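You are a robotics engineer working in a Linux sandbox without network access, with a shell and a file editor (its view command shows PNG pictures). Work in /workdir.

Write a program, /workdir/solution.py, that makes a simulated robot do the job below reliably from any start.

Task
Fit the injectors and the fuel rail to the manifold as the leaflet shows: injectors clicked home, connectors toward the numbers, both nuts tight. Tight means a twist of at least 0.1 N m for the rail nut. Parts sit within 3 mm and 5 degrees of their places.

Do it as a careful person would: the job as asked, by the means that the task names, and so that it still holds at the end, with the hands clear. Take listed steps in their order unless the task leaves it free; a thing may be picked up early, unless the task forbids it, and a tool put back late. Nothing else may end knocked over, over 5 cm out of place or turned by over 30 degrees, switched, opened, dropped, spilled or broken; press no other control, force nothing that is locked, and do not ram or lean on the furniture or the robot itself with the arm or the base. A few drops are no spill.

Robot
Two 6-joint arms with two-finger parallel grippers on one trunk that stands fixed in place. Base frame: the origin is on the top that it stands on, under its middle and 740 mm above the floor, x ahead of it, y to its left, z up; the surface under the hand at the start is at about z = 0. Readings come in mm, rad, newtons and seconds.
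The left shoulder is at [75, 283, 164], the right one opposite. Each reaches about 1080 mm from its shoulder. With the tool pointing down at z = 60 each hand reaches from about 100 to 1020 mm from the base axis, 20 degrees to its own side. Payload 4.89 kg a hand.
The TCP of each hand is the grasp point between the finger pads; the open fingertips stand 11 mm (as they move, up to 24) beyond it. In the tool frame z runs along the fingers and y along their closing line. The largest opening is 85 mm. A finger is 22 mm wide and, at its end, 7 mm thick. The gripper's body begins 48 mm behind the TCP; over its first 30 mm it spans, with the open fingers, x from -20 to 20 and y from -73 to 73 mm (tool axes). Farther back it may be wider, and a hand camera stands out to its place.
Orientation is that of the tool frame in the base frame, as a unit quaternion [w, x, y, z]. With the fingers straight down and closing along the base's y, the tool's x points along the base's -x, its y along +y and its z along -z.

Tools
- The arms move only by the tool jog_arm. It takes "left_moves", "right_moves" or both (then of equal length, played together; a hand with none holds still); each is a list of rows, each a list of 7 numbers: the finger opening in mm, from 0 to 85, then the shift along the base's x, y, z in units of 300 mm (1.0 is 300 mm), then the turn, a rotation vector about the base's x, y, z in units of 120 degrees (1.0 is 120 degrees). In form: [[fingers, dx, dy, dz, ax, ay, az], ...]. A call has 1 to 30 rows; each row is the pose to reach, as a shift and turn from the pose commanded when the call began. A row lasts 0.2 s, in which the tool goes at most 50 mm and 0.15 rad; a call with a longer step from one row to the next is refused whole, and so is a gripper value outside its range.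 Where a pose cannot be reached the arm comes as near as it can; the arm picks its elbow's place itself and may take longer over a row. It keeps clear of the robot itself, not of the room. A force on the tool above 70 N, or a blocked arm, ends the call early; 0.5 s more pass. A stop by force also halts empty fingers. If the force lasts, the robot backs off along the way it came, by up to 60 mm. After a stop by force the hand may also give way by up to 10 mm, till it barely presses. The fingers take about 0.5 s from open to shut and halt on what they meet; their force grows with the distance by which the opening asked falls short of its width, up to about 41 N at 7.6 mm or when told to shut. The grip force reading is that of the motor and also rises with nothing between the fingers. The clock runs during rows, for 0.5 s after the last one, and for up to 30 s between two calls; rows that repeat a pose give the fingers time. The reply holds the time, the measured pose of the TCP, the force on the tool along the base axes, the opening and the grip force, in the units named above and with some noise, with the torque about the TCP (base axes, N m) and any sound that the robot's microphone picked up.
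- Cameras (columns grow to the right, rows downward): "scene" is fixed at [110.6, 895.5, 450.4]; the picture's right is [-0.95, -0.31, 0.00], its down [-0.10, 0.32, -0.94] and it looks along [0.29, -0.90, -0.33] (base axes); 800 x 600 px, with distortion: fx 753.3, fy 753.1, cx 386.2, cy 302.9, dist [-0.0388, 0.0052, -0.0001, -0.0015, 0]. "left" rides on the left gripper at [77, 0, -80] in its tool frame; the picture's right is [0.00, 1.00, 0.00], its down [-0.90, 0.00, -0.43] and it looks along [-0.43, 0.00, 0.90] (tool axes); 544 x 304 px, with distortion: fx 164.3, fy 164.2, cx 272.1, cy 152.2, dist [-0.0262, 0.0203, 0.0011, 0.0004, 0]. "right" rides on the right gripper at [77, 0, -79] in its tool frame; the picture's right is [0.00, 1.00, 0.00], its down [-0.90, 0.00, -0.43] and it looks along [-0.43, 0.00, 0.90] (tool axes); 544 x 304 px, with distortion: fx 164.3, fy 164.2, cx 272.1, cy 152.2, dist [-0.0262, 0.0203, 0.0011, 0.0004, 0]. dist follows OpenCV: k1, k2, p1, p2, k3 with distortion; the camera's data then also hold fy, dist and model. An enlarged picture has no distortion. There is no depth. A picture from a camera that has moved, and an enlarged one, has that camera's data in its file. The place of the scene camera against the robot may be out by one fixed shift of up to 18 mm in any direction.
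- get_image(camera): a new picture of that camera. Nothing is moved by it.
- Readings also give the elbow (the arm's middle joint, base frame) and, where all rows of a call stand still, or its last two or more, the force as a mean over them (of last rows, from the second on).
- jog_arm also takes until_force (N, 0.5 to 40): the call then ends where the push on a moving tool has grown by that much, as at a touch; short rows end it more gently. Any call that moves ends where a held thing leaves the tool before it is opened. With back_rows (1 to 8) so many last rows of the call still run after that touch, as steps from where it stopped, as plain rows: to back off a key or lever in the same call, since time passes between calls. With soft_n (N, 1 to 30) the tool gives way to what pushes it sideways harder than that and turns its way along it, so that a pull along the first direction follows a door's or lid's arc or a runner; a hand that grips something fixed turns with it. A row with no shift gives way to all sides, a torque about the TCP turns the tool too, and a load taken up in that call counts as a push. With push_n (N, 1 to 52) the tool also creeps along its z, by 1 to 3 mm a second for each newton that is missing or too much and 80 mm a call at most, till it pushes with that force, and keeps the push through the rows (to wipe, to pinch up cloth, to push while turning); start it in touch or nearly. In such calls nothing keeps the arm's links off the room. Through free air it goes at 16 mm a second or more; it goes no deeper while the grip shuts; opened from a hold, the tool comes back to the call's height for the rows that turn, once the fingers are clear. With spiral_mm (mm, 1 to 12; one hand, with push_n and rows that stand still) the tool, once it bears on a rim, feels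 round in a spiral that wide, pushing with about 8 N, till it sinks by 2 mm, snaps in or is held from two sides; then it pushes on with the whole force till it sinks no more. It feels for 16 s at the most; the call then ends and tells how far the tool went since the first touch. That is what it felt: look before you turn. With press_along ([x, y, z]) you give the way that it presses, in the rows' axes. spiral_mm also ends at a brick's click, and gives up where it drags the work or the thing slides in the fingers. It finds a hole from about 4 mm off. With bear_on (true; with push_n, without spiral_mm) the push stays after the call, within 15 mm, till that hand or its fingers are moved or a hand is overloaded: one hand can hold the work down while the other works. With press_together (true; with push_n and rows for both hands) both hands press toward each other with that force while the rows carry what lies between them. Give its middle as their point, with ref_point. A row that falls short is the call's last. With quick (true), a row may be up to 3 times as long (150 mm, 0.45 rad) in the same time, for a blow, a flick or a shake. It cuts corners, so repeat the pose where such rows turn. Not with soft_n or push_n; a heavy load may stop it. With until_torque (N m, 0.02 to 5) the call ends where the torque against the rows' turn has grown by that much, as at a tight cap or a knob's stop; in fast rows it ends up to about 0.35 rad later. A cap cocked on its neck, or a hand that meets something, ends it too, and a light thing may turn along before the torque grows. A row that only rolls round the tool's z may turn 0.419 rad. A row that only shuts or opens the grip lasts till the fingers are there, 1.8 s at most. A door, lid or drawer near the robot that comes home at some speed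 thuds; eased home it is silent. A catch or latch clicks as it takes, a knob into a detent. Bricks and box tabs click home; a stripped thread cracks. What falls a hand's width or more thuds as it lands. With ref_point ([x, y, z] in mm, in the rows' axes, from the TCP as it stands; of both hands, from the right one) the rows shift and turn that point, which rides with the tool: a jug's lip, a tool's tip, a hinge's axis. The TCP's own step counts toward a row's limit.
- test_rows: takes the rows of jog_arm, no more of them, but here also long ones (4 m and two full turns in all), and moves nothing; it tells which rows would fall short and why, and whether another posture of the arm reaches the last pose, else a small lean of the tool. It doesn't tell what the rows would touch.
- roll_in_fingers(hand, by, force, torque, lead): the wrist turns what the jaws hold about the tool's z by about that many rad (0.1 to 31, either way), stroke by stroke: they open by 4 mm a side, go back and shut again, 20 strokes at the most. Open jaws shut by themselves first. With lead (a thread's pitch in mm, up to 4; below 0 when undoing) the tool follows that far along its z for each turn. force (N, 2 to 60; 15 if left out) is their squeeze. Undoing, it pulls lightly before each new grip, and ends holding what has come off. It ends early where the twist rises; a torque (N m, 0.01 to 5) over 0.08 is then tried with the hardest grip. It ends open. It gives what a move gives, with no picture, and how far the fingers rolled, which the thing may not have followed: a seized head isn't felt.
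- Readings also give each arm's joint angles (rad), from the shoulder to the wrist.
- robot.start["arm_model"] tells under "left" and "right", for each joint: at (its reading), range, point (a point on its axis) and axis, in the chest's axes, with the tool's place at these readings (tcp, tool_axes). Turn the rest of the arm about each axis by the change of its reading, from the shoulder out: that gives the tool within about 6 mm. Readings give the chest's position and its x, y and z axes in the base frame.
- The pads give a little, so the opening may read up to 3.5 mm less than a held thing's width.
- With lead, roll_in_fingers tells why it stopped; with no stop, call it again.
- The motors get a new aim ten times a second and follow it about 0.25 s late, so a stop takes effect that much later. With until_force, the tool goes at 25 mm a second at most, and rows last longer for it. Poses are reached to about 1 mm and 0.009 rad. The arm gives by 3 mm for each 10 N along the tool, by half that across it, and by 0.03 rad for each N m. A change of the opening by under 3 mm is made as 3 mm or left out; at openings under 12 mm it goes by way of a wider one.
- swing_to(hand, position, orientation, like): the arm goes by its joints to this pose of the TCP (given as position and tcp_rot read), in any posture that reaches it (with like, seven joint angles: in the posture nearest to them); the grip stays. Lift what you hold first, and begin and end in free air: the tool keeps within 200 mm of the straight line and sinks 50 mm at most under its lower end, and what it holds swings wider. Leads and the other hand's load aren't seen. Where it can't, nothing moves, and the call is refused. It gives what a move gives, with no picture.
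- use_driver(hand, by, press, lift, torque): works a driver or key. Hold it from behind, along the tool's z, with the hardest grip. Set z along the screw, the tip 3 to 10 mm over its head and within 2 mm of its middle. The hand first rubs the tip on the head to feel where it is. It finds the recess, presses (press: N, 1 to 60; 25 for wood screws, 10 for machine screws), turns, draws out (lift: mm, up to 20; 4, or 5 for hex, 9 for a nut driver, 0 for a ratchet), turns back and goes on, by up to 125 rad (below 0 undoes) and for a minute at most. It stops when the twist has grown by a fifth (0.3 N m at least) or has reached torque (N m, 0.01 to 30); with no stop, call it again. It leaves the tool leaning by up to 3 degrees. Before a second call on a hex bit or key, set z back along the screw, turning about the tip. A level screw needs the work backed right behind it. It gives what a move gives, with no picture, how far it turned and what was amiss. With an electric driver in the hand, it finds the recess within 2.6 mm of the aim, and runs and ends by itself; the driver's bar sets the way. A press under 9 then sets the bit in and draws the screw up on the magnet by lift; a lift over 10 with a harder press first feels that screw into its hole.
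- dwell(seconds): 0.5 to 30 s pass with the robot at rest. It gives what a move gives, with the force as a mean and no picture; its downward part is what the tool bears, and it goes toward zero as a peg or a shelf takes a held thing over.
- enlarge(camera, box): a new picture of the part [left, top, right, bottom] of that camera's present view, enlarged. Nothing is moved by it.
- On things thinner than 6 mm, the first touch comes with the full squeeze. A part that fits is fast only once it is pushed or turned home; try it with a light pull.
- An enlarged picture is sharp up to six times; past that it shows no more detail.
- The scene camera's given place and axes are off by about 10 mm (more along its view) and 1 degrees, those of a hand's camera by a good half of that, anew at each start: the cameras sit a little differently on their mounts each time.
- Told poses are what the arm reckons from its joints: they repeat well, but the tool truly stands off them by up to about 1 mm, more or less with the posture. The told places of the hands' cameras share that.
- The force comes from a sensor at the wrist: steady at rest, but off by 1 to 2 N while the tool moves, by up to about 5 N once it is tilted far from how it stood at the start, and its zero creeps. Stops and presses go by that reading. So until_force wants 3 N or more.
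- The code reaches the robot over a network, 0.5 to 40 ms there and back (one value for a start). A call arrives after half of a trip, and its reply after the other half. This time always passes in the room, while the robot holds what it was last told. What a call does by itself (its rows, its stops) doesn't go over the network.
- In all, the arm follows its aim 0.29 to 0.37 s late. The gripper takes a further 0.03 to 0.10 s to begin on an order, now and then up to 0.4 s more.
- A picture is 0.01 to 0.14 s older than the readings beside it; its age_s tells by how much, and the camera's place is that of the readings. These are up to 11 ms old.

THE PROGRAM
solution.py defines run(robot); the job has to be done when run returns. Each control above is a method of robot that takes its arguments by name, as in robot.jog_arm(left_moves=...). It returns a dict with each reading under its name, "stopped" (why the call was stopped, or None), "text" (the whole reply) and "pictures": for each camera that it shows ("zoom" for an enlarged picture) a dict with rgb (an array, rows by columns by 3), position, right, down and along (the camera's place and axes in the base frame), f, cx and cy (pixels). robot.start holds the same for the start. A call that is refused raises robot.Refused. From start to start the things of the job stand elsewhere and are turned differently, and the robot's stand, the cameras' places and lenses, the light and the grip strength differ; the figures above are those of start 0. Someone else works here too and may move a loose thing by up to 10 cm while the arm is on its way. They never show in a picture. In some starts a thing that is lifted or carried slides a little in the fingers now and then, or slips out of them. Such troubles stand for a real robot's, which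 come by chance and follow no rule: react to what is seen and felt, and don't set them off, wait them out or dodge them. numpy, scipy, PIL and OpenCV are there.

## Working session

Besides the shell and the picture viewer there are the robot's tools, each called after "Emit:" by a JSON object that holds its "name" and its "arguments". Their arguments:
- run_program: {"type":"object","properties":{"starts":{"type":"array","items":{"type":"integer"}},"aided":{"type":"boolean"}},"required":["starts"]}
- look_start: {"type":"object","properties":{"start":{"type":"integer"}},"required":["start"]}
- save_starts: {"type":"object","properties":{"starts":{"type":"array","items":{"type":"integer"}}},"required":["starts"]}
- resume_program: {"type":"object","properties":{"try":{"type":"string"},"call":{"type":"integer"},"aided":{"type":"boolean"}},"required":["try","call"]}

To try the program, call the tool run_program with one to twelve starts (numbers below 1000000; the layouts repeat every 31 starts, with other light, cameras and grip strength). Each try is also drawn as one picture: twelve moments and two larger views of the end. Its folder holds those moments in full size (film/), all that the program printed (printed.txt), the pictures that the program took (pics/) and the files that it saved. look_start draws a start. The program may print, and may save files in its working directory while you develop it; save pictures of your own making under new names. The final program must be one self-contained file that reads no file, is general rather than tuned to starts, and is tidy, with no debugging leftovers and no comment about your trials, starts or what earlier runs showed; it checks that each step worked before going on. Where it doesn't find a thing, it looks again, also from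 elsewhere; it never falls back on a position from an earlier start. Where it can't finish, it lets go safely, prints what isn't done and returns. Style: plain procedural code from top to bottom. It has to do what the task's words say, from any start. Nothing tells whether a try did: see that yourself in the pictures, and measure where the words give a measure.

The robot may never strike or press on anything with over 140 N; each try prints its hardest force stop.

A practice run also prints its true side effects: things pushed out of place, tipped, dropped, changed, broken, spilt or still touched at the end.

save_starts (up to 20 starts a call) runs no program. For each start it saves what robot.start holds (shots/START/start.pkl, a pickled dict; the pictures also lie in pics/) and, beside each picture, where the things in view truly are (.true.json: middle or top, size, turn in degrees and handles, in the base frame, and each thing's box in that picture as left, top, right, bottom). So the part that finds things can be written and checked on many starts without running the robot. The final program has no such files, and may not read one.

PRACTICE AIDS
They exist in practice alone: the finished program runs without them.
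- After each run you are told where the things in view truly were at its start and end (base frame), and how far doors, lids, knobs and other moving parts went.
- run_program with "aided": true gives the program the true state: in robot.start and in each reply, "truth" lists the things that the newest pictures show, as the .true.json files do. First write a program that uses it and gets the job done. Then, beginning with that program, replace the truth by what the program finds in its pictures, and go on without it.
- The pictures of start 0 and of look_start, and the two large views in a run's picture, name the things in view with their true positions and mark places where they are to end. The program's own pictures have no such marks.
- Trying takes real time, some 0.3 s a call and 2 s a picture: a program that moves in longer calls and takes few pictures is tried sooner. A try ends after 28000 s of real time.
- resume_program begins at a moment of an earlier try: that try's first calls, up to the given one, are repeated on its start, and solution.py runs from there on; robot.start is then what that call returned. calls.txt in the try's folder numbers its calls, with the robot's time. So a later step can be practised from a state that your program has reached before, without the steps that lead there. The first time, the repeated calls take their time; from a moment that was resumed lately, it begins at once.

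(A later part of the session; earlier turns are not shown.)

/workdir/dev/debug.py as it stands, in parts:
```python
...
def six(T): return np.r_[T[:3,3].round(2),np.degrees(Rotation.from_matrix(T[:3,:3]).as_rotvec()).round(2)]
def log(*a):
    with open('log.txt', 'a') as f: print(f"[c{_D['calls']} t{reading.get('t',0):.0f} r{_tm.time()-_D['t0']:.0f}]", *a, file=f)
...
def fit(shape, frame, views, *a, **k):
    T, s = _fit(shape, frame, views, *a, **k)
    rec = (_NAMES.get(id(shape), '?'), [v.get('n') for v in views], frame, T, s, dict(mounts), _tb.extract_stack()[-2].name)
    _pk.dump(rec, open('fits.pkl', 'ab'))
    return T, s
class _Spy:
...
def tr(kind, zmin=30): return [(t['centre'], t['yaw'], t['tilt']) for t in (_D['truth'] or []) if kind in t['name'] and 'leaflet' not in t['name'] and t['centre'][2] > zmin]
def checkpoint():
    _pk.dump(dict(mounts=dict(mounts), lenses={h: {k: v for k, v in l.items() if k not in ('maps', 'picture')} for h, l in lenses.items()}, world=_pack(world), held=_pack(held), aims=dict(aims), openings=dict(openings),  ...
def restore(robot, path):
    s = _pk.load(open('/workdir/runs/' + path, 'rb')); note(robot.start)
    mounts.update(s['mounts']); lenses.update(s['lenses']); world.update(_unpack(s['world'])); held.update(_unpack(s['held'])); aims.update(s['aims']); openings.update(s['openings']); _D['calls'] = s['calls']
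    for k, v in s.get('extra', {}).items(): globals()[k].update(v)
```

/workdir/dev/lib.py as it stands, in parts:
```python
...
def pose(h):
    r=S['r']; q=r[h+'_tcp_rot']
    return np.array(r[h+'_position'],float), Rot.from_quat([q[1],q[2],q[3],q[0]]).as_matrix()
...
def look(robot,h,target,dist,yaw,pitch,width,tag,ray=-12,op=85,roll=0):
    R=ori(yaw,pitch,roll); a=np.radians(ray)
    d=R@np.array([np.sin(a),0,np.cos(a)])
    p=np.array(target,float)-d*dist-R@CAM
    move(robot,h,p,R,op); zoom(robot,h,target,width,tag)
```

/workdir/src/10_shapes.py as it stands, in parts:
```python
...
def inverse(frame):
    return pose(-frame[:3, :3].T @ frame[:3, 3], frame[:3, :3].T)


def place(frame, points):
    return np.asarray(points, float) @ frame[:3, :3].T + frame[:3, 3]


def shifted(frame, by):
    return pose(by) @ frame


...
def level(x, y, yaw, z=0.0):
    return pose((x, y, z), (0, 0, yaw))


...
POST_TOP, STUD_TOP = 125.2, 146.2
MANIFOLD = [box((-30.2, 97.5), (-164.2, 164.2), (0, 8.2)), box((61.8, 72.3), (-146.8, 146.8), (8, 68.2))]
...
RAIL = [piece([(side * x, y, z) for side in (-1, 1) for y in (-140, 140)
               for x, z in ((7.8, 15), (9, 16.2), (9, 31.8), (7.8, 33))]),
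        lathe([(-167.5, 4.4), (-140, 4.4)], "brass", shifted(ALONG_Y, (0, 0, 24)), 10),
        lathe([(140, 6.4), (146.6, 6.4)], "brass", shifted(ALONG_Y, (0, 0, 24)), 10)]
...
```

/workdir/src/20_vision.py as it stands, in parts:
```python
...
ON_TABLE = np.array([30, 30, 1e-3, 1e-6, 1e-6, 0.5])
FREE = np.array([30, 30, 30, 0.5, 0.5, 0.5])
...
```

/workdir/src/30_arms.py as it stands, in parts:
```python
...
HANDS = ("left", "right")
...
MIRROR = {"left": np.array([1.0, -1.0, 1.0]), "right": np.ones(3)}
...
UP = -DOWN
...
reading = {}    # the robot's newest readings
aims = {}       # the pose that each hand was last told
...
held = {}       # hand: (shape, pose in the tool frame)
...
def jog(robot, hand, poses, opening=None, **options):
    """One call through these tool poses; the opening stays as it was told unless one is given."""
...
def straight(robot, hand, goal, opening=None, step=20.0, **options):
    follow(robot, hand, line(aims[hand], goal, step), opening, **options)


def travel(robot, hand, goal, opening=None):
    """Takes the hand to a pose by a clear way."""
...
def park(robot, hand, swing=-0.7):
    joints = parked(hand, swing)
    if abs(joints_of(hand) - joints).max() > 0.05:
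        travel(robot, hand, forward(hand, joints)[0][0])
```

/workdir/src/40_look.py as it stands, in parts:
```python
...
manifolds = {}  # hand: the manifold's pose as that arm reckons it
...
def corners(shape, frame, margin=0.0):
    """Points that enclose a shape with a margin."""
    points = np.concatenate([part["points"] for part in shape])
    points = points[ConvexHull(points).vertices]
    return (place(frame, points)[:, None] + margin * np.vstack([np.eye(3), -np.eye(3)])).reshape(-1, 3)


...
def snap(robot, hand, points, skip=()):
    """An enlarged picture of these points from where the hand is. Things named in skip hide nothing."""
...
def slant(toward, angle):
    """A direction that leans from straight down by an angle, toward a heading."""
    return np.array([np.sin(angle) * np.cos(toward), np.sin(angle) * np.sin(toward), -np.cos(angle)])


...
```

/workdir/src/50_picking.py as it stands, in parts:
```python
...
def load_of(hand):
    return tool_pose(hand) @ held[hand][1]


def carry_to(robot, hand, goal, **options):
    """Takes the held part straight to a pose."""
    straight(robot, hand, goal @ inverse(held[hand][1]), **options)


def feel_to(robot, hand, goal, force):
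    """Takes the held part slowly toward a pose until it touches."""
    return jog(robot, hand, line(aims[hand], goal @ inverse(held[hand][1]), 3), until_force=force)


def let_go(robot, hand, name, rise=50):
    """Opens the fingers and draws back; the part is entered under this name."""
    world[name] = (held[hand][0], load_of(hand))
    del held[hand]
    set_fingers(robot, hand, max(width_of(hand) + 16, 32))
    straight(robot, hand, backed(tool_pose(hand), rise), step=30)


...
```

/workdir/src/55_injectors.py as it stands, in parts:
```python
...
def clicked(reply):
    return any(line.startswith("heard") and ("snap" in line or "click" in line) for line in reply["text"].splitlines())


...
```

```bash
cd /workdir && cat dev/build.sh dev/debug.py dev/off.py dev/show.py dev/x2.py dev/x3.py dev/t7.py; ls runs/013_start0 | head -30; ls runs/013_start0 | wc -l; ls start0 start0/pics shots shots/0; nproc; free -g
```

```text
#!/bin/bash
# build.sh [extra files appended after the debug section]
cd /workdir; cat src/[0-9]*.py dev/debug.py "$@" > solution.py; python3 -c "import solution" && wc -l solution.py

# ======== development only
import pickle as _pk, time as _tm, traceback as _tb
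np.set_printoptions(suppress=True, linewidth=200, precision=2)
_D = {'n': 0, 't0': _tm.time(), 'calls': 0, 'truth': None}
def six(T): return np.r_[T[:3,3].round(2),np.degrees(Rotation.from_matrix(T[:3,:3]).as_rotvec()).round(2)]
def log(*a):
    with open('log.txt', 'a') as f: print(f"[c{_D['calls']} t{reading.get('t',0):.0f} r{_tm.time()-_D['t0']:.0f}]", *a, file=f)
_NAMES = {id(v): k for k, v in list(globals().items()) if isinstance(v, list) and k.isupper()}
def _pack(things): return {k: (_NAMES.get(id(s), s), T) for k, (s, T) in things.items()}
def _unpack(things): return {k: (globals()[s] if isinstance(s, str) else s, T) for k, (s, T) in things.items()}
_make_view = make_view
def make_view(picture, hand, cover):
    v = _make_view(picture, hand, cover); v['picture'] = picture; _D['n'] += 1; v['n'] = _D['n']
    _pk.dump(dict(picture=picture, hand=hand, reading=dict(reading), mounts=dict(mounts), world=_pack(world), held=_pack(held), truth=_D['truth'], call=_D['calls'],
                  who=[f.name for f in _tb.extract_stack()[-6:-1]]), open(f"v{_D['n']:03d}.pkl", 'wb'))
    return v
_fit = fit
def fit(shape, frame, views, *a, **k):
    T, s = _fit(shape, frame, views, *a, **k)
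    rec = (_NAMES.get(id(shape), '?'), [v.get('n') for v in views], frame, T, s, dict(mounts), _tb.extract_stack()[-2].name)
    _pk.dump(rec, open('fits.pkl', 'ab'))
    return T, s
class _Spy:
    def __init__(self, robot): self._r = robot; self.start = robot.start; self.Refused = robot.Refused; _D['truth'] = robot.start.get('truth')
    def __getattr__(self, name):
        def call(**k):
            try: r = getattr(self._r, name)(**k)
            except self.Refused as e: log('REFUSED', name, e); raise
            _D['calls'] += 1
            if r.get('truth'): _D['truth'] = r['truth']
            opts = {a: b for a, b in k.items() if not a.endswith('_moves') and a not in ('box', 'camera')}
            extra = [l for l in r['text'].split('\n') if not l.startswith(('t:', 'left_', 'right_', 'chest', 'head pan')) and 'joints allow' not in l and 'of its own' not in l]
            if name != 'enlarge' and (opts or extra or r['stopped']):
                h = k.get('hand') or ('left' if 'left_moves' in k else 'right')
                log('  ', name, h, opts, '|', (r['stopped'] or '')[:75], '|', [e[:260] for e in extra if e != r['stopped']], r.get(h+'_position'), 'F', r.get(h+'_ft_force'), 'M', r.get(h+'_moment'), 'op', r.get(h+'_opening'), r.get(h+'_grip_force'))
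            return r
        return call
_jog = jog
def jog(robot, hand, poses, *a, **k):
    r = _jog(robot, hand, poses, *a, **k); far, turned = gap(tool_pose(hand), poses[-1])
    if far > 1.5 or turned > 0.02: log('   off', hand, six(inverse(poses[-1]) @ tool_pose(hand)), 'F', reading[hand + '_ft_force'])
    return r
def tr(kind, zmin=30): return [(t['centre'], t['yaw'], t['tilt']) for t in (_D['truth'] or []) if kind in t['name'] and 'leaflet' not in t['name'] and t['centre'][2] > zmin]
def checkpoint():
    _pk.dump(dict(mounts=dict(mounts), lenses={h: {k: v for k, v in l.items() if k not in ('maps', 'picture')} for h, l in lenses.items()}, world=_pack(world), held=_pack(held), aims=dict(aims), openings=dict(openings), calls=_D['calls'], extra={k: globals()[k] for k in ('done','manifolds') if k in globals()}), open(f"state{_D['calls']:04d}.pkl", 'wb'))
def restore(robot, path):
    s = _pk.load(open('/workdir/runs/' + path, 'rb')); note(robot.start)
    mounts.update(s['mounts']); lenses.update(s['lenses']); world.update(_unpack(s['world'])); held.update(_unpack(s['held'])); aims.update(s['aims']); openings.update(s['openings']); _D['calls'] = s['calls']
    for k, v in s.get('extra', {}).items(): globals()[k].update(v)
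import sys, glob, pickle, os
exec(''.join(open(f).read() for f in sorted(glob.glob('/workdir/src/[0-9]*.py'))))
np.set_printoptions(suppress=True,linewidth=200,precision=2)
def _unpack(things): return {k: (globals()[s] if isinstance(s, str) else s, T) for k, (s, T) in things.items()}
def load(f, skip=(), state=True):
    z=pickle.load(open(f,'rb'))
    if state:
        mounts.update(z['mounts']); reading.clear(); reading.update(z['reading']); world.clear(); world.update(_unpack(z['world'])); held.clear(); held.update(_unpack(z['held']))
    if skip=='all': skip=list(world)
    if skip=='loose': skip=[n for n in world if n.startswith('loose') or n in('rail','rack')]
    cover=cover_of(skip)
    v=make_view(z['picture'],z['hand'],cover); v['rgb']=z['picture']['rgb']; v['z']=z; v['file']=f
    return v
def overlay(v,items,sc=2,label=None):
    im=cv2.resize(v['rgb'][:,:,::-1],None,fx=sc,fy=sc,interpolation=cv2.INTER_CUBIC)
    for shape,T in items:
        try: P,px,n,c=outline(shape,T,v); o,w=seek_edges(v,px,n,c,2)
        except Exception as e: continue
        for p,oo,ww in zip(px,o,w):
            cv2.circle(im,tuple(((p+.5)*sc*16-8).round().astype(int)),int(10*sc),(0,255,0) if ww>.5 and abs(oo)<1.3 else (0,0,255),-1,cv2.LINE_AA,4)
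    if label: cv2.putText(im,label,(4,14),cv2.FONT_HERSHEY_SIMPLEX,.45,(0,0,0),3); cv2.putText(im,label,(4,14),cv2.FONT_HERSHEY_SIMPLEX,.45,(0,255,255),1)
    return im
def sheet(ims,cols,out='pics/a.png'):
    H=max(i.shape[0] for i in ims); W=max(i.shape[1] for i in ims); rows=(len(ims)+cols-1)//cols
    o=np.zeros((rows*H,cols*W,3),np.uint8)
    for k,i in enumerate(ims):
        r,c=divmod(k,cols); o[r*H:r*H+i.shape[0],c*W:c*W+i.shape[1]]=i
    cv2.imwrite('/workdir/'+out,o)
def six(T): return np.r_[T[:3,3].round(2),np.degrees(Rotation.from_matrix(T[:3,:3]).as_rotvec()).round(2)]
def fits(run):
    out=[]
    with open(run+'/fits.pkl','rb') as f:
        while True:
            try: out.append(pickle.load(f))
            except EOFError: return out
def state(path):
    s=pickle.load(open(path,'rb')); run=os.path.dirname(path)
    vs=[f for f in sorted(glob.glob(run+'/v*.pkl')) if pickle.load(open(f,'rb'))['call']<=s['calls']]
    load(vs[-1]); world.clear(); held.clear()
    mounts.update(s['mounts']); lenses.update(s['lenses']); world.update(_unpack(s['world'])); held.update(_unpack(s['held'])); aims.update(s['aims']); openings.update(s['openings'])
    for k, v in s.get('extra', {}).items(): globals()[k].update(v)
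def log(*a): print(*a)
# show.py RUN cols scale n1 n2 a-b ...   : views with the last fit drawn (n: no overlay)
exec(open('/workdir/dev/off.py').read())
run=glob.glob('/workdir/runs/'+sys.argv[1]+'*')[0]; cols=int(sys.argv[2]); sc=float(sys.argv[3]); ns=[]; plain=False
for a in sys.argv[4:]:
    if a=='n': plain=True
    elif '-' in a: ns+=range(int(a.split('-')[0]),int(a.split('-')[1])+1)
    else: ns.append(int(a))
F=fits(run) if os.path.exists(run+'/fits.pkl') else []
ims=[]
for n in ns:
    if not os.path.exists(f'{run}/v{n:03d}.pkl'): continue
    v=load(f'{run}/v{n:03d}.pkl','all')
    own=[f for f in F if n in f[1] and f[0]!='?']
    items=[]; lab=f"{n} {v['hand'][0]} c{v['z']['call']} {'/'.join(w for w in v['z']['who'][-3:] if w not in ('snap','look'))}"
    if own and not plain:
        m=max(len(f[1]) for f in own); own=[f for f in own if len(f[1])==m]
        own=[f for f in own if f[1]==own[-1][1] and f[0]==own[-1][0]]; f=max(own,key=lambda f:f[4]); mounts.update(f[5]); items=[(globals()[f[0]],f[3])]; lab+=f' {f[4]:.2f}'
    ims.append(overlay(v,items,sc,lab))
sheet(ims,cols)
def prepare(robot):
    wake(robot); find_manifold(robot); v=find_leaflet(robot)
    for h in HANDS[::-1]:
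        park(robot,OTHER[h]); calibrate(robot,h); log(h,six(mounts[h]),six(world['manifold'][1]))
    world['leaflet']=(LEAFLET,flatten(fit(LEAFLET,world['leaflet'][1],[v],ON_TABLE)[0]))
    survey(robot,-1.5,[DOWN]+ring(0.25)+ring(0.5))
    for n,(s,T) in world.items(): log(n,six(T))
    checkpoint()
def run(robot):
    robot=_Spy(robot); restore(robot,'008_start0/state0051.pkl'); [next(serials) for _ in range(20)]
    manifolds.update(left=level(336.27,30.85,np.radians(-.12)),right=level(335.6,30.4,np.radians(.05)))
    try:
      for k in range(4):
        name=min(loose('inj'),key=lambda n:gap(world[n][1],manifolds['left'])[0])
        h=pick(robot,name)
        if place(inverse(held[h][1]),(0,0,18))[2]>0:
            h=pick(robot,put_down(robot,h,'injector'))
        h=hand_over(robot,h)
        seat_injector(robot,h,k)
        checkpoint()
      h=pick(robot,'loose rail')
      snap(robot,h,corners(RAIL,load_of(h)))
    finally: checkpoint()
exec(open('/workdir/dev/off.py').read())
import time
for run in sorted(glob.glob('runs/012*')):
    v=load(run+'/v004.pkl'); t=time.time(); T,s=search(LEAFLET,[v],range(9,170,20),np.radians(np.arange(-45,46,2)),ROUGH); print(run[9:],place(T,(96.5,0,0))[:2].round(),round(s,2),round(time.time()-t,1),end='; ')
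calls.txt
film.png
fits.pkl
log.txt
printed.txt
solution.py
state0104.pkl
state0139.pkl
state0175.pkl
state0212.pkl
state0225.pkl
v001.pkl
v002.pkl
v003.pkl
v004.pkl
v005.pkl
v006.pkl
v007.pkl
v008.pkl
v009.pkl
v010.pkl
v011.pkl
v012.pkl
v013.pkl
v014.pkl
v015.pkl
v016.pkl
v017.pkl
v018.pkl
v019.pkl
54
shots:
0
1
10
11
12
13
14
15
16
17
18
19
2
3
4
5
6
7
8
9

shots/0:
pics
start.pkl

start0:
pics

start0/pics:
000_left.json
000_left.png
000_right.json
000_right.png
000_scene.json
000_scene.png
2
               total        used        free      shared  buff/cache   available
Mem:               3           0           3           0           0           3
Swap:              0           0           0
```

View /workdir/start0/pics/000_scene.png

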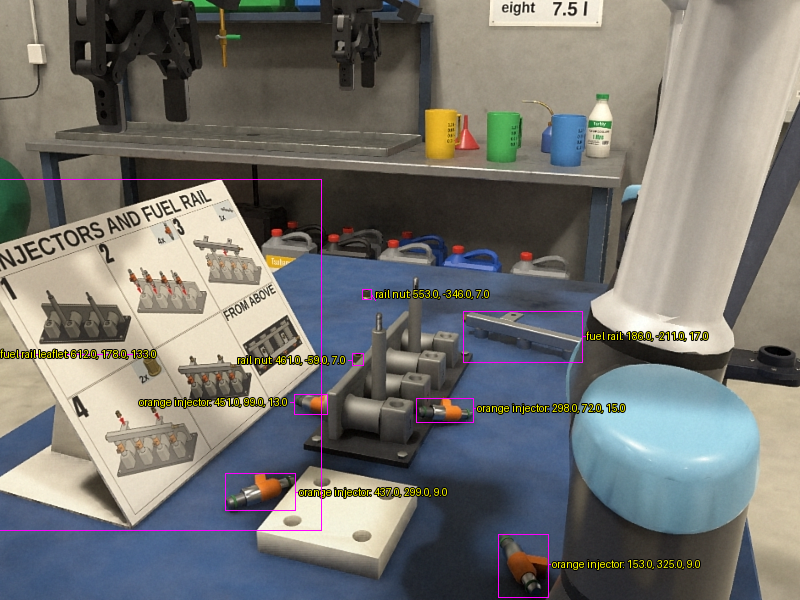

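```bash
cd /workdir && cat runs/013_start0/log.txt | cut -c1-330 | tail -50; tail -5 runs/013_start0/calls.txt; cat runs/013_start0/printed.txt | tail -20; cat shots/0/pics/*scene*.true.json | head -60; du -sh runs; df -h /workdir
```

```text
[c133 t237 r140]    jog_arm right {'until_force': 8} | stopped in row 11 (right hand): the force on the tool changed by as much as | [] [334.7, 67.9, 96.8] F [0.2, 0.1, 0.5] M [0.02, -0.01, 0.0] op 19.5 40.9
[c133 t240 r140]    off right [ 0.31 -0.1  -7.12  0.05  0.06 -0.28] F [0.2, 0.1, 0.5]
[c133 t240 r140] touch [ 0.34  0.07  1.12  0.05 -0.07  0.28]
[c134 t240 r143]    jog_arm right {'push_n': 18, 'soft_n': 3} |  | ['heard: snap'] [334.9, 68.0, 95.6] F [-1.4, 0.7, 16.4] M [-0.07, 0.0, -0.03] op 19.5 40.3
[c134 t242 r143] pressed True [ 0.1  -0.07 -0.08 -0.07  0.05  0.16]
[c135 t243 r144]    off right [ 0.    0.   -7.4   0.11  0.   -0.  ] F [-0.6, 0.2, 0.0]
[c136 t244 r145]    off right [ 1.12 -0.73  7.7   0.    0.    0.  ] F [0.3, 0.3, -0.6]
[c139 t245 r147] seated [ 0.13 -0.2  -0.25 -0.47  0.01  0.69] 0.85 [([328.0, 68.0, 72.0], -90.0, 0), ([328.0, 144.0, 72.0], -91.0, 0)]
[c144 t257 r156] confirm [430.76 302.97  10.19  87.93 -24.76 -32.27] 0.76 0.69 [-0.11 -0.22  0.25  2.11 -0.    3.09]
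[c146 t260 r159] confirm [430.78 303.04  10.28  87.64 -24.63 -32.25] 0.76 0.77 [-0.04  0.08 -0.07 -0.31  0.06  0.03]
[c146 t260 r159] grip left -0.7 0.4 [ -1.4   16.58 -16.84  73.26 -67.32  72.55] 32
[c149 t262 r162]    jog_arm left {'until_force': 8} |  | [] [441.0, 317.1, 26.8] F [0.1, 0.0, -0.2] M [0.0, 0.02, 0.01] op 32.5 0.1
[c156 t277 r176] measured [-0.22 -0.58 -0.06  0.43  0.34  0.96] 0.73 [np.float64(0.87), np.float64(0.75)]
[c156 t277 r176] room [5.87]
[c158 t280 r181]    jog_arm right {'until_force': 8} |  | [] [223.7, 69.9, 220.3] F [-0.1, -3.0, -0.6] M [0.39, -0.05, 0.15] op 31.9 0.1
[c159 t284 r183] both [-0.2, -3.0, 0.3] [1.8, -0.8, -2.1] 19.5 18.9
[c166 t298 r200] measured [-0.48 -0.35 -0.69 -0.59  0.14 -0.08] 0.81 [np.float64(0.47), np.float64(0.83)]
[c168 t300 r205]    jog_arm right {'until_force': 8} | stopped in row 11 (right hand): the force on the tool changed by as much as | [] [335.0, -7.7, 96.6] F [-0.1, -0.1, 2.0] M [0.03, -0.03, 0.01] op 19.5 41.4
[c168 t303 r205]    off right [ 0.01  0.05 -6.97  0.08 -0.05 -0.19] F [-0.1, -0.1, 2.0]
[c168 t303 r205] touch [-0.   -0.07  0.97  0.08  0.05  0.19]
[c169 t303 r207]    jog_arm right {'push_n': 18, 'soft_n': 3} |  | [] [334.8, -7.7, 96.4] F [-1.3, -2.6, 18.6] M [-0.04, 0.03, 0.0] op 19.5 40.8
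[c170 t305 r209]    jog_arm right {'push_n': 28, 'soft_n': 3} |  | ['heard: snap'] [334.5, -8.2, 95.6] F [-1.9, -1.2, 27.3] M [-0.05, -0.05, 0.03] op 19.5 40.9
[c170 t306 r209]    off right [ 0.31 -0.49 -6.6  -0.12  0.11 -0.11] F [-1.9, -1.2, 27.3]
[c170 t306 r209] pressed True [ 0.5   0.39 -0.03 -0.03  0.05  0.19]
[c171 t308 r210]    off right [ -0.    0.  -10.4   0.    0.    0. ] F [-0.8, -0.2, 0.7]
[c172 t309 r211]    off right [ 1.13 -1.53 10.41  0.11  0.46 -0.  ] F [-0.7, -0.6, 0.3]
[c175 t310 r213] seated [ 0.22 -0.13 -0.47 -0.42  0.03  0.64] 0.84 [([328.0, 68.0, 72.0], -90.0, 0), ([328.0, -8.0, 72.0], -90.0, 0), ([328.0, 144.0, 72.0], -91.0, 0)]
[c180 t324 r223] confirm [ 158.63  328.82    9.12   38.51 -109.5  -114.3 ] 0.8 0.8 [ 0.14 -0.26 -0.23  1.43 -0.    5.19]
[c183 t332 r229] confirm [ 158.27  328.93    9.29   36.2  -109.6  -112.7 ] 0.79 0.56 [0.22 0.19 0.28 0.22 0.08 2.26]
[c183 t332 r230] grip right -2.2 1.0 [ -1.46  16.58 -16.95  65.69  71.72 -65.49] 32
[c186 t335 r233]    jog_arm right {'until_force': 8} |  | [] [167.3, 314.7, 26.0] F [-0.6, -0.3, 0.5] M [0.05, -0.09, 0.01] op 31.9 0.1
[c193 t353 r253] measured [-0.41 -0.4   0.52  0.51 -0.21  0.43] 0.74 [np.float64(0.79), np.float64(0.2)]
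[c193 t353 r253] room [6.5]
[c195 t355 r258]    jog_arm left {'until_force': 8} |  | [] [340.8, 99.4, 211.0] F [1.4, 0.1, -1.2] M [-0.07, 0.12, -0.07] op 31.9 0.1
[c196 t359 r260] both [2.3, 0.4, -0.3] [-0.7, -0.5, -2.6] 19.5 18.9
[c203 t373 r277] measured [-0.7  -0.46 -0.84 -0.52  0.4   0.62] 0.72 [np.float64(0.3), np.float64(0.86)]
[c205 t375 r282]    jog_arm left {'until_force': 8} | stopped in row 11 (left hand): the force on the tool changed by as much as  | [] [335.4, -83.6, 98.3] F [-0.2, -0.6, 0.0] M [0.05, 0.02, 0.0] op 19.5 40.3
[c205 t377 r282]    off left [ 0.34 -0.09 -7.62  0.07 -0.03 -0.01] F [-0.2, -0.6, 0.0]
[c205 t377 r282] touch [0.26 0.04 1.62 0.07 0.03 0.01]
[c206 t377 r284]    jog_arm left {'push_n': 18, 'soft_n': 3} |  | [] [335.6, -84.1, 98.0] F [-2.5, 0.4, 18.3] M [0.04, 0.1, 0.02] op 19.5 40.6
[c207 t379 r286]    jog_arm left {'push_n': 28, 'soft_n': 3} |  | ['heard: snap'] [335.1, -84.0, 97.0] F [-1.0, 0.6, 26.9] M [0.16, 0.11, 0.03] op 19.5 40.7
[c207 t381 r286]    off left [ 0.49  0.1  -6.4  -0.   -0.23 -0.11] F [-1.0, 0.6, 26.9]
[c207 t381 r286] pressed True [ 0.51  0.29  0.32 -0.27  0.15  0.12]
[c208 t383 r288]    off left [  0.     0.   -10.4    0.     0.11  -0.  ] F [0.3, -0.1, -0.3]
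[c209 t384 r289]    off left [ 1.23  2.06 12.1  -0.11  0.46 -0.  ] F [-0.4, 0.1, -1.4]
[c212 t385 r291] seated [ 0.39  0.27  0.35 -0.05  0.09 -0.25] 0.88 [([328.0, 68.0, 72.0], -90.0, 0), ([328.0, -8.0, 72.0], -90.0, 0), ([328.0, -84.0, 72.0], -90.0, 0), ([328.0, 144.0, 72.0], -91.0, 0)]
[c217 t397 r301] confirm [ 202.32 -195.62   -0.      0.     -0.   -106.7 ] 0.75 0.68 [ 0.09  0.12 -0.    0.    0.   -0.08]
[c219 t401 r304] confirm [ 202.29 -195.64   -0.      0.     -0.   -106.68] 0.78 0.88 [ 0.02 -0.03 -0.    0.    0.    0.02]
[c219 t401 r304] grip right -0.7 0.5 [  -0.      0.     35.17  127.28 -127.28    0.  ] 40
[c222 t403 r307]    jog_arm right {'until_force': 8} |  | [] [202.4, -195.7, 35.1] F [-1.0, -0.1, 1.5] M [-0.01, -0.15, 0.01] op 40.0 0.0
221 403.3 s jog_arm
222 404.9 s jog_arm
223 406.4 s jog_arm
224 408.3 s jog_arm
225 408.3 s enlarge
{"time_s": 0.0, "things": [{"name": "fuel rail", "centre": [186.0, -211.0, 17.0], "size": [314.0, 61.0, 34.0], "yaw": 163.0, "tilt": 0, "foot_top_z": [0.0, 34.0], "box": [463, 311, 582, 362]}, {"name": "orange injector", "centre": [451.0, 99.0, 13.0], "size": [20.0, 34.0, 76.0], "yaw": 21.0, "tilt": 82, "foot_top_z": [-4.0, 30.0], "box": [294, 394, 327, 414]}, {"name": "orange injector", "centre": [437.0, 299.0, 9.0], "size": [20.0, 34.0, 76.0], "yaw": -36.0, "tilt": 90, "foot_top_z": [-2.0, 20.0], "box": [225, 473, 295, 510]}, {"name": "orange injector", "centre": [153.0, 325.0, 9.0], "size": [20.0, 34.0, 76.0], "yaw": -148.0, "tilt": 90, "foot_top_z": [-2.0, 20.0], "box": [498, 534, 548, 597]}, {"name": "orange injector", "centre": [298.0, 72.0, 15.0], "size": [20.0, 34.0, 76.0], "yaw": -169.0, "tilt": 103, "foot_top_z": [-5.0, 36.0], "box": [416, 398, 473, 422]}, {"name": "rail nut", "centre": [553.0, -346.0, 7.0], "size":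 [18.0, 18.0, 14.0], "yaw": 148.0, "tilt": 0, "foot_top_z": [0.0, 14.0], "box": [362, 289, 371, 299]}, {"name": "rail nut", "centre": [461.0, -59.0, 7.0], "size": [18.0, 18.0, 14.0], "yaw": -126.0, "tilt": 0, "foot_top_z": [0.0, 14.0], "box": [352, 353, 363, 365]}, {"name": "fuel rail leaflet", "centre": [612.0, 178.0, 133.0], "size": [420.0, 193.0, 265.0], "yaw": -92.0, "tilt": 0, "foot_top_z": [0.0, 265.0], "box": [-29, 179, 321, 530]}]}281M	runs
Filesystem      Size  Used Avail Use% Mounted on
/dev/vda        252G  1.8G   80G   3% /
```

```bash
cd /workdir && cat > dev/x4.py <<'EOF'
RAIL_HEIGHT = POST_TOP - 30.5
def run(robot):
    robot=_Spy(robot); restore(robot,'013_start0/state0225.pkl'); [next(serials) for _ in range(40)]
    hand='right'; other='left'
    try:
        seat=manifolds[hand] @ level(0,0,0,RAIL_HEIGHT)
        park(robot,other)
        travel(robot,hand,shifted(seat,UP*45)@inverse(held[hand][1]))
        carry_to(robot,hand,shifted(seat,UP*28))
        points=corners(RAIL,load_of(hand),4)
        views=[snap(robot,hand,points,['manifold'])]
        for toward in (-1.0,-2.0):
            directions=[slant(-MIRROR[hand][1]*toward+d,angle) for angle in (0.8,0.6,1.0) for d in (0,0.3,-0.3)]
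            views.append(look(robot,other,points,300,directions,5,['manifold']))
        for vs in (views[:1],views[1:2],views[2:],views[:2],views):
            f,s=fit(RAIL,load_of(hand),vs,FREE/6,(6,4,3,2))
            vs2=[dict(v,cover=(v['cover'][0]+[(RAIL,f)],*v['cover'][1:])) for v in vs]
            m,s2=fit(MANIFOLD,manifolds[hand],vs2,ON_TABLE,(4,3,2,2))
            log(len(vs),six(inverse(load_of(hand))@f),round(s,2),six(inverse(manifolds[hand])@m),round(s2,2),six(inverse(m)@f))
        log(tr('rail'))
    finally: checkpoint()
EOF
dev/build.sh dev/x4.py
```

```text
1397 solution.py
```

Emit:
{"name": "resume_program", "arguments": {"try": "013_start0", "call": 225, "aided": true}}

```text
start 0: the program crashed; ended at 414 s after 3 calls; force stops 0; side effects: fr rail is still touched; picture: runs/014_start0/film.png
truly, at the start (base frame, mm): fuel rail middle [186.0, -211.0, 17.0], turned 163.0 degrees; orange injector middle [451.0, 99.0, 13.0], turned 21.0 degrees; orange injector middle [437.0, 299.0, 9.0], turned -36.0 degrees; orange injector middle [153.0, 325.0, 9.0], turned -148.0 degrees; orange injector middle [298.0, 72.0, 15.0], turned -169.0 degrees; rail nut middle [553.0, -346.0, 7.0], turned 148.0 degrees; rail nut middle [461.0, -59.0, 7.0], turned -126.0 degrees; fuel rail leaflet middle [612.0, 178.0, 133.0], turned -92.0 degrees
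truly, at the end (base frame, mm): fuel rail middle [355.0, 19.0, 139.0], turned -90.0 degrees; orange injector middle [328.0, 68.0, 72.0], turned -90.0 degrees; orange injector middle [328.0, -8.0, 72.0], turned -90.0 degrees; orange injector middle [328.0, -84.0, 72.0], turned -90.0 degrees; orange injector middle [328.0, 144.0, 72.0], turned -91.0 degrees; rail nut middle [553.0, -346.0, 7.0], turned 148.0 degrees; rail nut middle [461.0, -59.0, 7.0], turned -126.0 degrees; fuel rail leaflet middle [612.0, 178.0, 133.0], turned -92.0 degrees
Traceback (most recent call last):
  File "solution.py", line 1390, in run
    views.append(look(robot,other,points,300,directions,5,['manifold']))
                 ~~~~^^^^^^^^^^^^^^^^^^^^^^^^^^^^^^^^^^^^^^^^^^^^^^^^^^
  File "solution.py", line 767, in look
    raise Trouble(f"the {hand} hand finds no place to look from")
<run_path>.Trouble: the left hand finds no place to look from
```

```bash
cd /workdir && sed -i 's/for toward in (-1.0,-2.0)/for toward in (1.0,2.0)/' dev/x4.py && dev/build.sh dev/x4.py
```

```text
1397 solution.py
```

Emit:
{"name": "resume_program", "arguments": {"try": "013_start0", "call": 225, "aided": true}}

```text
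start 0: the program ran to its end; ended at 423 s after 7 calls; force stops 0; side effects: fr rail is still touched; picture: runs/015_start0/film.png
truly, at the start (base frame, mm): fuel rail middle [186.0, -211.0, 17.0], turned 163.0 degrees; orange injector middle [451.0, 99.0, 13.0], turned 21.0 degrees; orange injector middle [437.0, 299.0, 9.0], turned -36.0 degrees; orange injector middle [153.0, 325.0, 9.0], turned -148.0 degrees; orange injector middle [298.0, 72.0, 15.0], turned -169.0 degrees; rail nut middle [553.0, -346.0, 7.0], turned 148.0 degrees; rail nut middle [461.0, -59.0, 7.0], turned -126.0 degrees; fuel rail leaflet middle [612.0, 178.0, 133.0], turned -92.0 degrees
truly, at the end (base frame, mm): fuel rail middle [356.0, 19.0, 140.0], turned -90.0 degrees; orange injector middle [328.0, 68.0, 72.0], turned -90.0 degrees; orange injector middle [328.0, -8.0, 72.0], turned -90.0 degrees; orange injector middle [328.0, -84.0, 72.0], turned -90.0 degrees; orange injector middle [328.0, 144.0, 72.0], turned -91.0 degrees; rail nut middle [553.0, -346.0, 7.0], turned 148.0 degrees; rail nut middle [461.0, -59.0, 7.0], turned -126.0 degrees; fuel rail leaflet middle [612.0, 178.0, 133.0], turned -92.0 degrees
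```

```bash
cd /workdir && cat runs/015_start0/log.txt | cut -c1-300; python3 dev/show.py 015 2 1.5 1-3
```

```text
[c232 t423 r17] 1 [ 0.79 -0.57  1.29 -0.2  -0.75  0.22] 0.76 [-0.12 -0.33 -0.    0.    0.   -0.02] 0.79 [  0.88  -0.44 123.79  -0.1   -0.62   0.27]
[c232 t423 r17] 1 [ 1.08 -0.02  0.98  0.33 -1.04  0.43] 0.9 [ 0.66  0.76 -0.    0.   -0.   -0.2 ] 0.79 [  0.4   -0.98 123.48   0.43  -0.91   0.65]
[c232 t423 r18] 1 [ 0.91  0.01  0.6   0.3   0.12 -0.2 ] 0.88 [ 0.49  0.17 -0.    0.   -0.   -0.15] 0.76 [  0.39  -0.36 123.1    0.39   0.25  -0.02]
[c232 t423 r18] 2 [ 0.97 -0.17  1.24  0.26 -1.18  0.36] 0.83 [ 0.39  0.55 -0.    0.   -0.   -0.18] 0.77 [  0.55  -0.93 123.74   0.36  -1.05   0.57]
[c232 t423 r19] 3 [ 1.3  -0.38  0.71 -0.24 -0.77 -0.05] 0.84 [ 0.43  0.37 -0.    0.   -0.   -0.16] 0.77 [  0.84  -0.95 123.2   -0.15  -0.64   0.13]
[c232 t423 r19] [([356.0, 19.0, 140.0], -90.0, 0)]
```

View /workdir/pics/a.png

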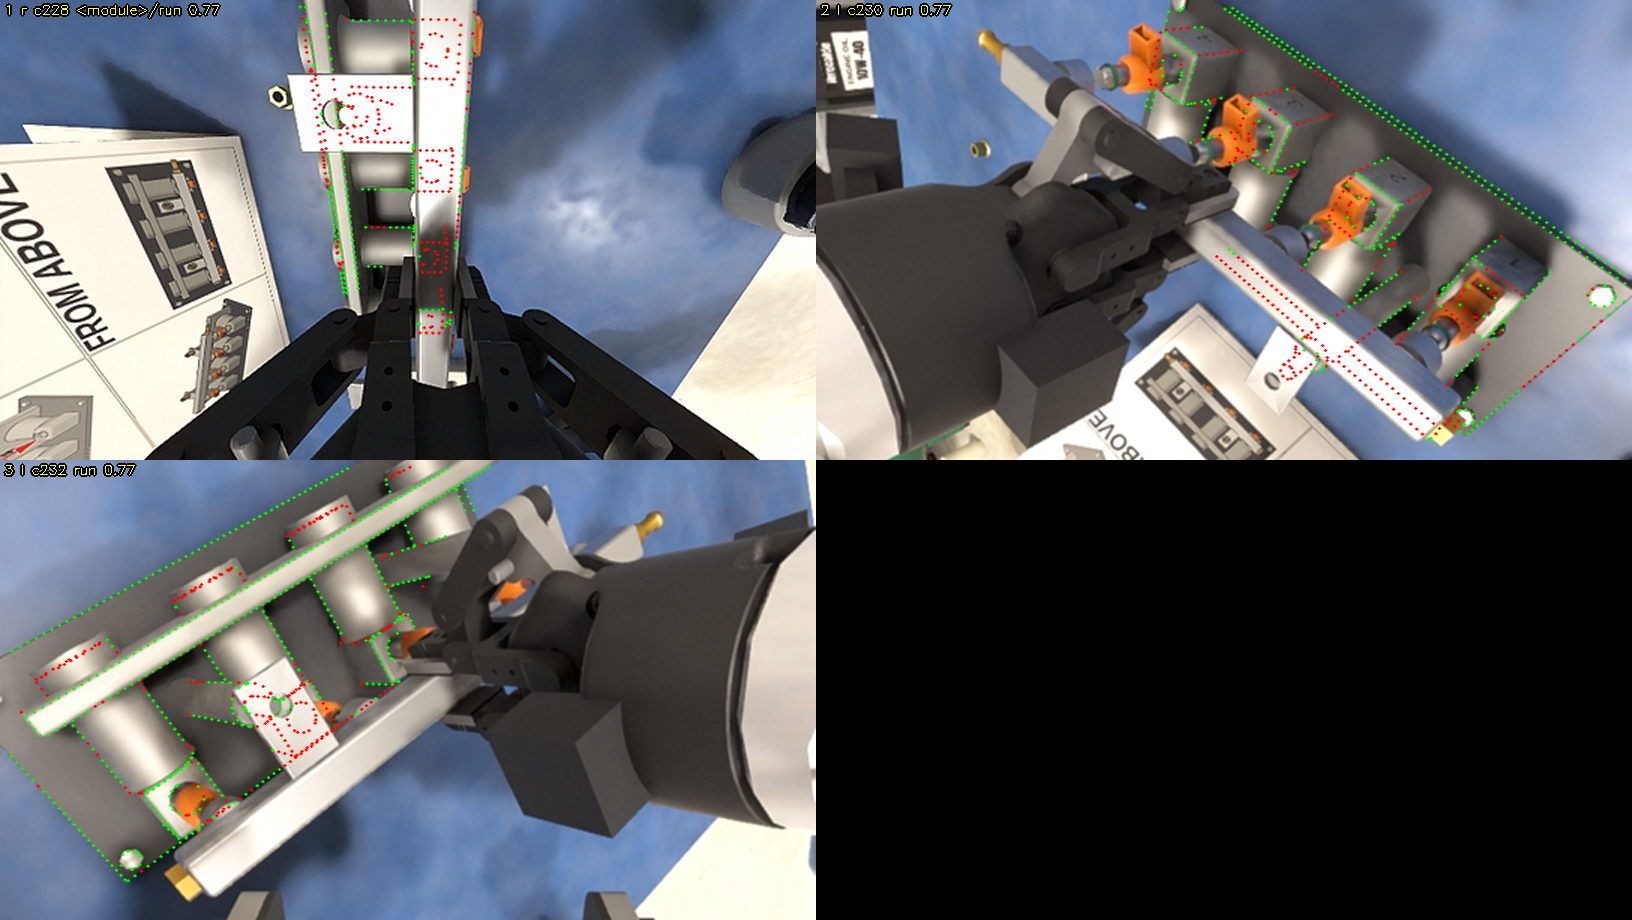

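```bash
cd /workdir && cat > dev/x4.py <<'EOF'
RAIL_HEIGHT = POST_TOP - 30.5
def run(robot):
    robot=_Spy(robot); restore(robot,'015_start0/state0232.pkl'); [next(serials) for _ in range(40)]
    hand='right'; other='left'
    try:
        seat=manifolds[hand] @ level(0,0,0,RAIL_HEIGHT)
        held[hand]=(RAIL,held[hand][1]@pose((0.7,-0.7,0.7)))
        carry_to(robot,hand,shifted(seat,UP*26))
        for z in (17,8,-5):
            r=feel_to(robot,hand,shifted(seat,UP*z),8)
            log('at',six(inverse(seat)@load_of(hand)),reading[hand+'_ft_force'],reading[hand+'_moment'],tr('rail'))
            if r['stopped']: break
        for f in (18,28,40,50):
            r=jog(robot, hand, [aims[hand]] * 6, push_n=f, soft_n=3)
            log('push',f,six(inverse(seat)@load_of(hand)),tr('rail'))
            if clicked(r): break
        let_go(robot,hand,'rail')
        points=corners(RAIL,seat,4)
        views=[snap(robot,h,points,['rail']) for h in HANDS]
        f,s=fit(RAIL,seat,views,FREE/6,(6,4,3,2))
        log(six(inverse(seat)@f),s,tr('rail'))
    finally: checkpoint()
EOF
dev/build.sh dev/x4.py
```

```text
1398 solution.py
```

Emit:
{"name": "resume_program", "arguments": {"try": "015_start0", "call": 232, "aided": true}}

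```text
start 0: the program ran to its end; ended at 439 s after 13 calls; force stops 0; side effects: none; picture: runs/016_start0/film.png
truly, at the start (base frame, mm): fuel rail middle [186.0, -211.0, 17.0], turned 163.0 degrees; orange injector middle [451.0, 99.0, 13.0], turned 21.0 degrees; orange injector middle [437.0, 299.0, 9.0], turned -36.0 degrees; orange injector middle [153.0, 325.0, 9.0], turned -148.0 degrees; orange injector middle [298.0, 72.0, 15.0], turned -169.0 degrees; rail nut middle [553.0, -346.0, 7.0], turned 148.0 degrees; rail nut middle [461.0, -59.0, 7.0], turned -126.0 degrees; fuel rail leaflet middle [612.0, 178.0, 133.0], turned -92.0 degrees
truly, at the end (base frame, mm): fuel rail middle [354.0, 19.0, 113.0], turned -90.0 degrees; orange injector middle [328.0, 68.0, 72.0], turned -90.0 degrees; orange injector middle [328.0, -8.0, 72.0], turned -90.0 degrees; orange injector middle [328.0, -84.0, 72.0], turned -90.0 degrees; orange injector middle [328.0, 144.0, 72.0], turned -91.0 degrees; rail nut middle [553.0, -346.0, 7.0], turned 148.0 degrees; rail nut middle [461.0, -59.0, 7.0], turned -126.0 degrees; fuel rail leaflet middle [612.0, 178.0, 133.0], turned -92.0 degrees
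```

```bash
cd /workdir && cat runs/016_start0/log.txt | cut -c1-400; cat runs/016_start0/printed.txt
```

```text
[c234 t424 r16]    jog_arm right {'until_force': 8} |  | [] [334.9, 31.0, 146.2] F [0.6, -0.4, -1.8] M [0.04, 0.07, 0.01] op 18.9 40.6
[c234 t425 r16] at [-0.23 -0.1  17.    0.1   0.13  0.03] [0.6, -0.4, -1.8] [0.04, 0.07, 0.01] [([355.0, 20.0, 128.0], -90.0, 0)]
[c235 t425 r18]    jog_arm right {'until_force': 8} |  | [] [334.7, 30.7, 137.2] F [-0.5, -1.0, -1.6] M [0.13, -0.08, 0.01] op 18.9 41.1
[c235 t426 r18] at [-0.43 -0.4   8.    0.1   0.13  0.03] [-0.5, -1.0, -1.6] [0.13, -0.08, 0.01] [([355.0, 19.0, 119.0], -90.0, 0)]
[c236 t426 r20]    jog_arm right {'until_force': 8} | stopped in row 5 (right hand): the force on the tool changed by as much as  | [] [334.8, 31.1, 130.8] F [1.0, -0.7, -1.6] M [0.1, 0.11, 0.0] op 18.9 40.7
[c236 t428 r20]    off right [ 0.04  0.23 -6.6  -0.13 -0.1   0.13] F [1.0, -0.7, -1.6]
[c236 t428 r20] at [-0.33 -0.    1.6   0.1   0.13 -0.13] [1.0, -0.7, -1.6] [0.1, 0.11, 0.0] [([355.0, 19.0, 113.0], -90.0, 0)]
[c237 t428 r23]    jog_arm right {'push_n': 18, 'soft_n': 3} |  | [] [334.8, 31.2, 130.6] F [-1.4, -3.4, 17.6] M [-0.22, 0.24, -0.03] op 18.9 40.7
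[c237 t430 r23] push 18 [-0.14  0.1   1.4   0.1  -0.19 -0.13] [([355.0, 20.0, 113.0], -90.0, 1)]
[c238 t430 r26]    jog_arm right {'push_n': 28, 'soft_n': 3} |  | [] [334.7, 31.1, 130.5] F [-0.7, -1.4, 27.4] M [-0.13, 0.25, -0.18] op 18.9 41.0
[c238 t432 r26]    off right [ 0.1   0.1  -7.3   0.24 -0.24 -0.16] F [-0.7, -1.4, 27.4]
[c238 t432 r26] push 28 [-0.09  0.15  1.3   0.34 -0.44  0.03] [([355.0, 20.0, 113.0], -90.0, 1)]
[c239 t432 r29]    jog_arm right {'push_n': 40, 'soft_n': 3} |  | [] [334.7, 30.8, 130.2] F [-1.6, -3.3, 36.7] M [-0.06, 0.21, -0.25] op 18.9 40.8
[c239 t434 r29]    off right [  0.3    0.01 -10.1    0.    -0.49   0.  ] F [-1.6, -3.3, 36.7]
[c239 t434 r29] push 40 [-0.09  0.14  1.    0.83 -0.44  0.03] [([355.0, 20.0, 113.0], -90.0, 1)]
[c240 t434 r32]    jog_arm right {'push_n': 50, 'soft_n': 3} |  | [] [334.5, 31.3, 116.4] F [0.0, 1.3, 32.4] M [-0.16, 0.21, -0.03] op 18.9 40.4
[c240 t435 r32] push 50 [ -0.09   0.83 -12.8    1.15  -0.76   0.03] [([354.0, 19.0, 113.0], -90.0, 1)]
[c241 t437 r33]    off right [  0.1    0.1  -17.     0.16   0.16  -0.  ] F [-0.3, -0.4, 0.1]
[c242 t438 r34]    off right [ 2.2   1.92 15.   -0.57  0.08 -0.08] F [0.0, -0.4, -0.4]
[c245 t439 r36] [ 0.21  0.17  3.32 -0.72 -0.77 -0.07] 0.8048680945911578 [([354.0, 19.0, 113.0], -90.0, 1)]
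```

View /workdir/runs/016_start0/film.png

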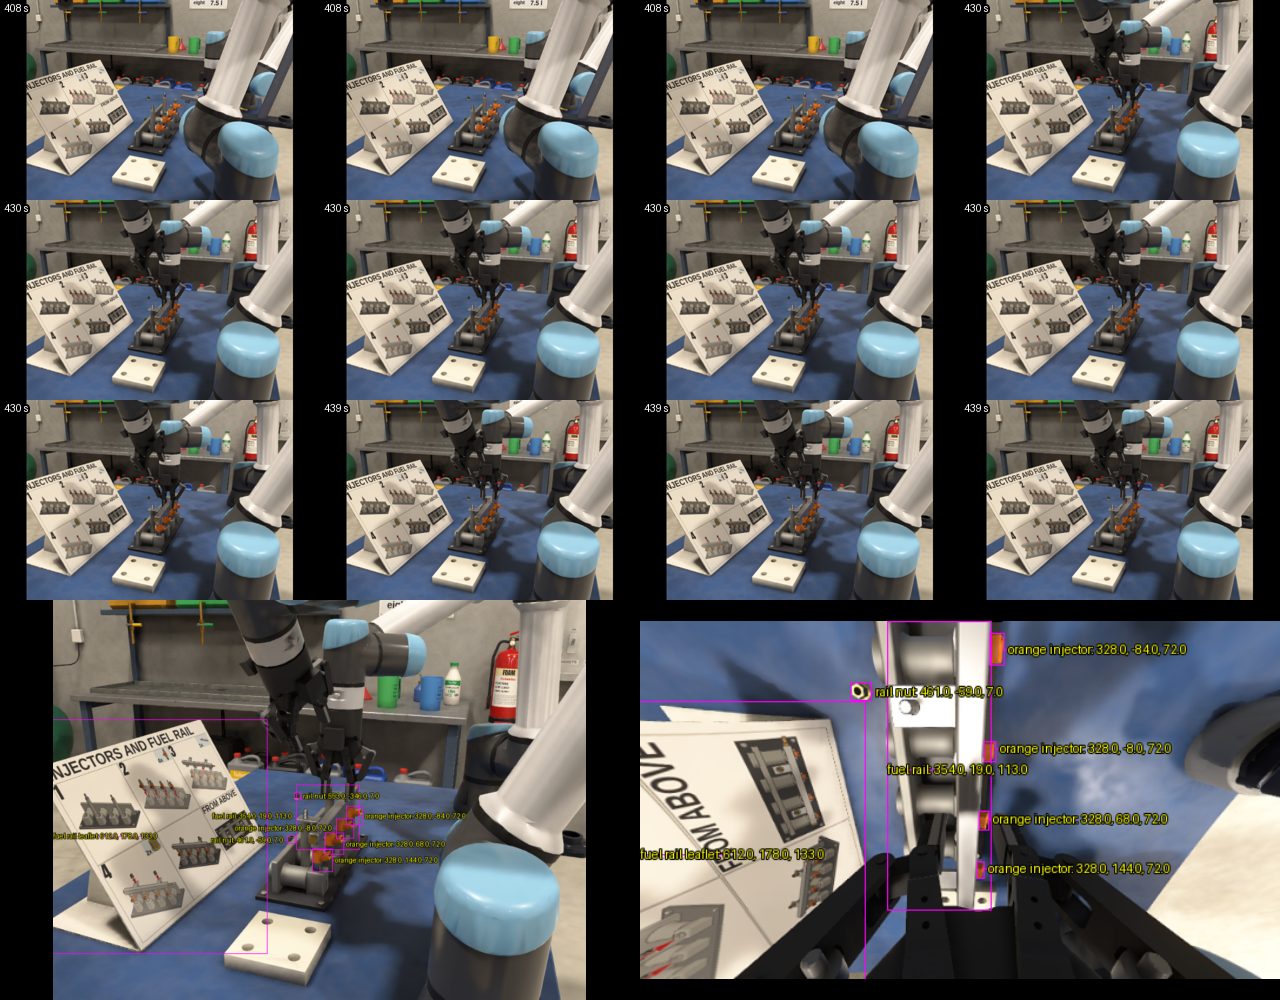

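```bash
cd /workdir && cat > dev/x4.py <<'EOF'
RAIL_HEIGHT = POST_TOP - 30.5
def run(robot):
    robot=_Spy(robot); restore(robot,'016_start0/state0245.pkl'); [next(serials) for _ in range(40)]
    try:
        straight(robot,'right',shifted(aims['right'],UP*100))
        park(robot,'right')
        M=manifolds['left']
        def around(p,r): return place(M,np.array(p)+r*np.vstack([np.eye(3),-np.eye(3)]))
        look(robot,'left',around((30,76,125),25),170,[slant(-1.57,1.5),slant(-1.57,1.4),slant(-1.4,1.3),slant(-1.4,1.1)],0,['manifold','rail'])
        look(robot,'left',around((0,76,95),55),200,[slant(-0.6,1.5),slant(-0.8,1.4),slant(-.9,1.3),slant(-.9,1.1)],0,['manifold','rail'])
        park(robot,'left')
        look(robot,'right',around((30,-76,125),25),170,[slant(1.57,1.5),slant(1.57,1.4),slant(1.4,1.3),slant(1.4,1.1)],0,['manifold','rail'])
        look(robot,'right',around((30,-76,125),25),170,[slant(2.2,1.5),slant(2.2,1.4),slant(2.0,1.3),slant(2.0,1.1)],0,['manifold','rail'])
    finally: checkpoint()
EOF
dev/build.sh dev/x4.py
```

```text
1390 solution.py
```

Emit:
{"name": "resume_program", "arguments": {"try": "016_start0", "call": 245, "aided": true}}

```text
start 0: the program crashed; ended at 449 s after 4 calls; force stops 0; side effects: none; picture: runs/017_start0/film.png
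truly, at the start (base frame, mm): fuel rail middle [186.0, -211.0, 17.0], turned 163.0 degrees; orange injector middle [451.0, 99.0, 13.0], turned 21.0 degrees; orange injector middle [437.0, 299.0, 9.0], turned -36.0 degrees; orange injector middle [153.0, 325.0, 9.0], turned -148.0 degrees; orange injector middle [298.0, 72.0, 15.0], turned -169.0 degrees; rail nut middle [553.0, -346.0, 7.0], turned 148.0 degrees; rail nut middle [461.0, -59.0, 7.0], turned -126.0 degrees; fuel rail leaflet middle [612.0, 178.0, 133.0], turned -92.0 degrees
truly, at the end (base frame, mm): fuel rail middle [354.0, 19.0, 113.0], turned -90.0 degrees; orange injector middle [328.0, 68.0, 72.0], turned -90.0 degrees; orange injector middle [328.0, -8.0, 72.0], turned -90.0 degrees; orange injector middle [328.0, -84.0, 72.0], turned -90.0 degrees; orange injector middle [328.0, 144.0, 72.0], turned -91.0 degrees; rail nut middle [553.0, -346.0, 7.0], turned 148.0 degrees; rail nut middle [461.0, -59.0, 7.0], turned -126.0 degrees; fuel rail leaflet middle [612.0, 178.0, 133.0], turned -92.0 degrees
Traceback (most recent call last):
  File "solution.py", line 1386, in run
    look(robot,'left',around((0,76,95),55),200,[slant(-0.6,1.5),slant(-0.8,1.4),slant(-.9,1.3),slant(-.9,1.1)],0,['manifold','rail'])
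    ~~~~^^^^^^^^^^^^^^^^^^^^^^^^^^^^^^^^^^^^^^^^^^^^^^^^^^^^^^^^^^^^^^^^^^^^^^^^^^^^^^^^^^^^^^^^^^^^^^^^^^^^^^^^^^^^^^^^^^^^^^^^^^^^^
  File "solution.py", line 767, in look
    raise Trouble(f"the {hand} hand finds no place to look from")
<run_path>.Trouble: the left hand finds no place to look from
```

```bash
cd /workdir && cat runs/017_start0/log.txt | cut -c1-400; python3 dev/show.py 017 2 1.5 1-4 n
```

```text
cat: runs/017_start0/log.txt: No such file or directory
```

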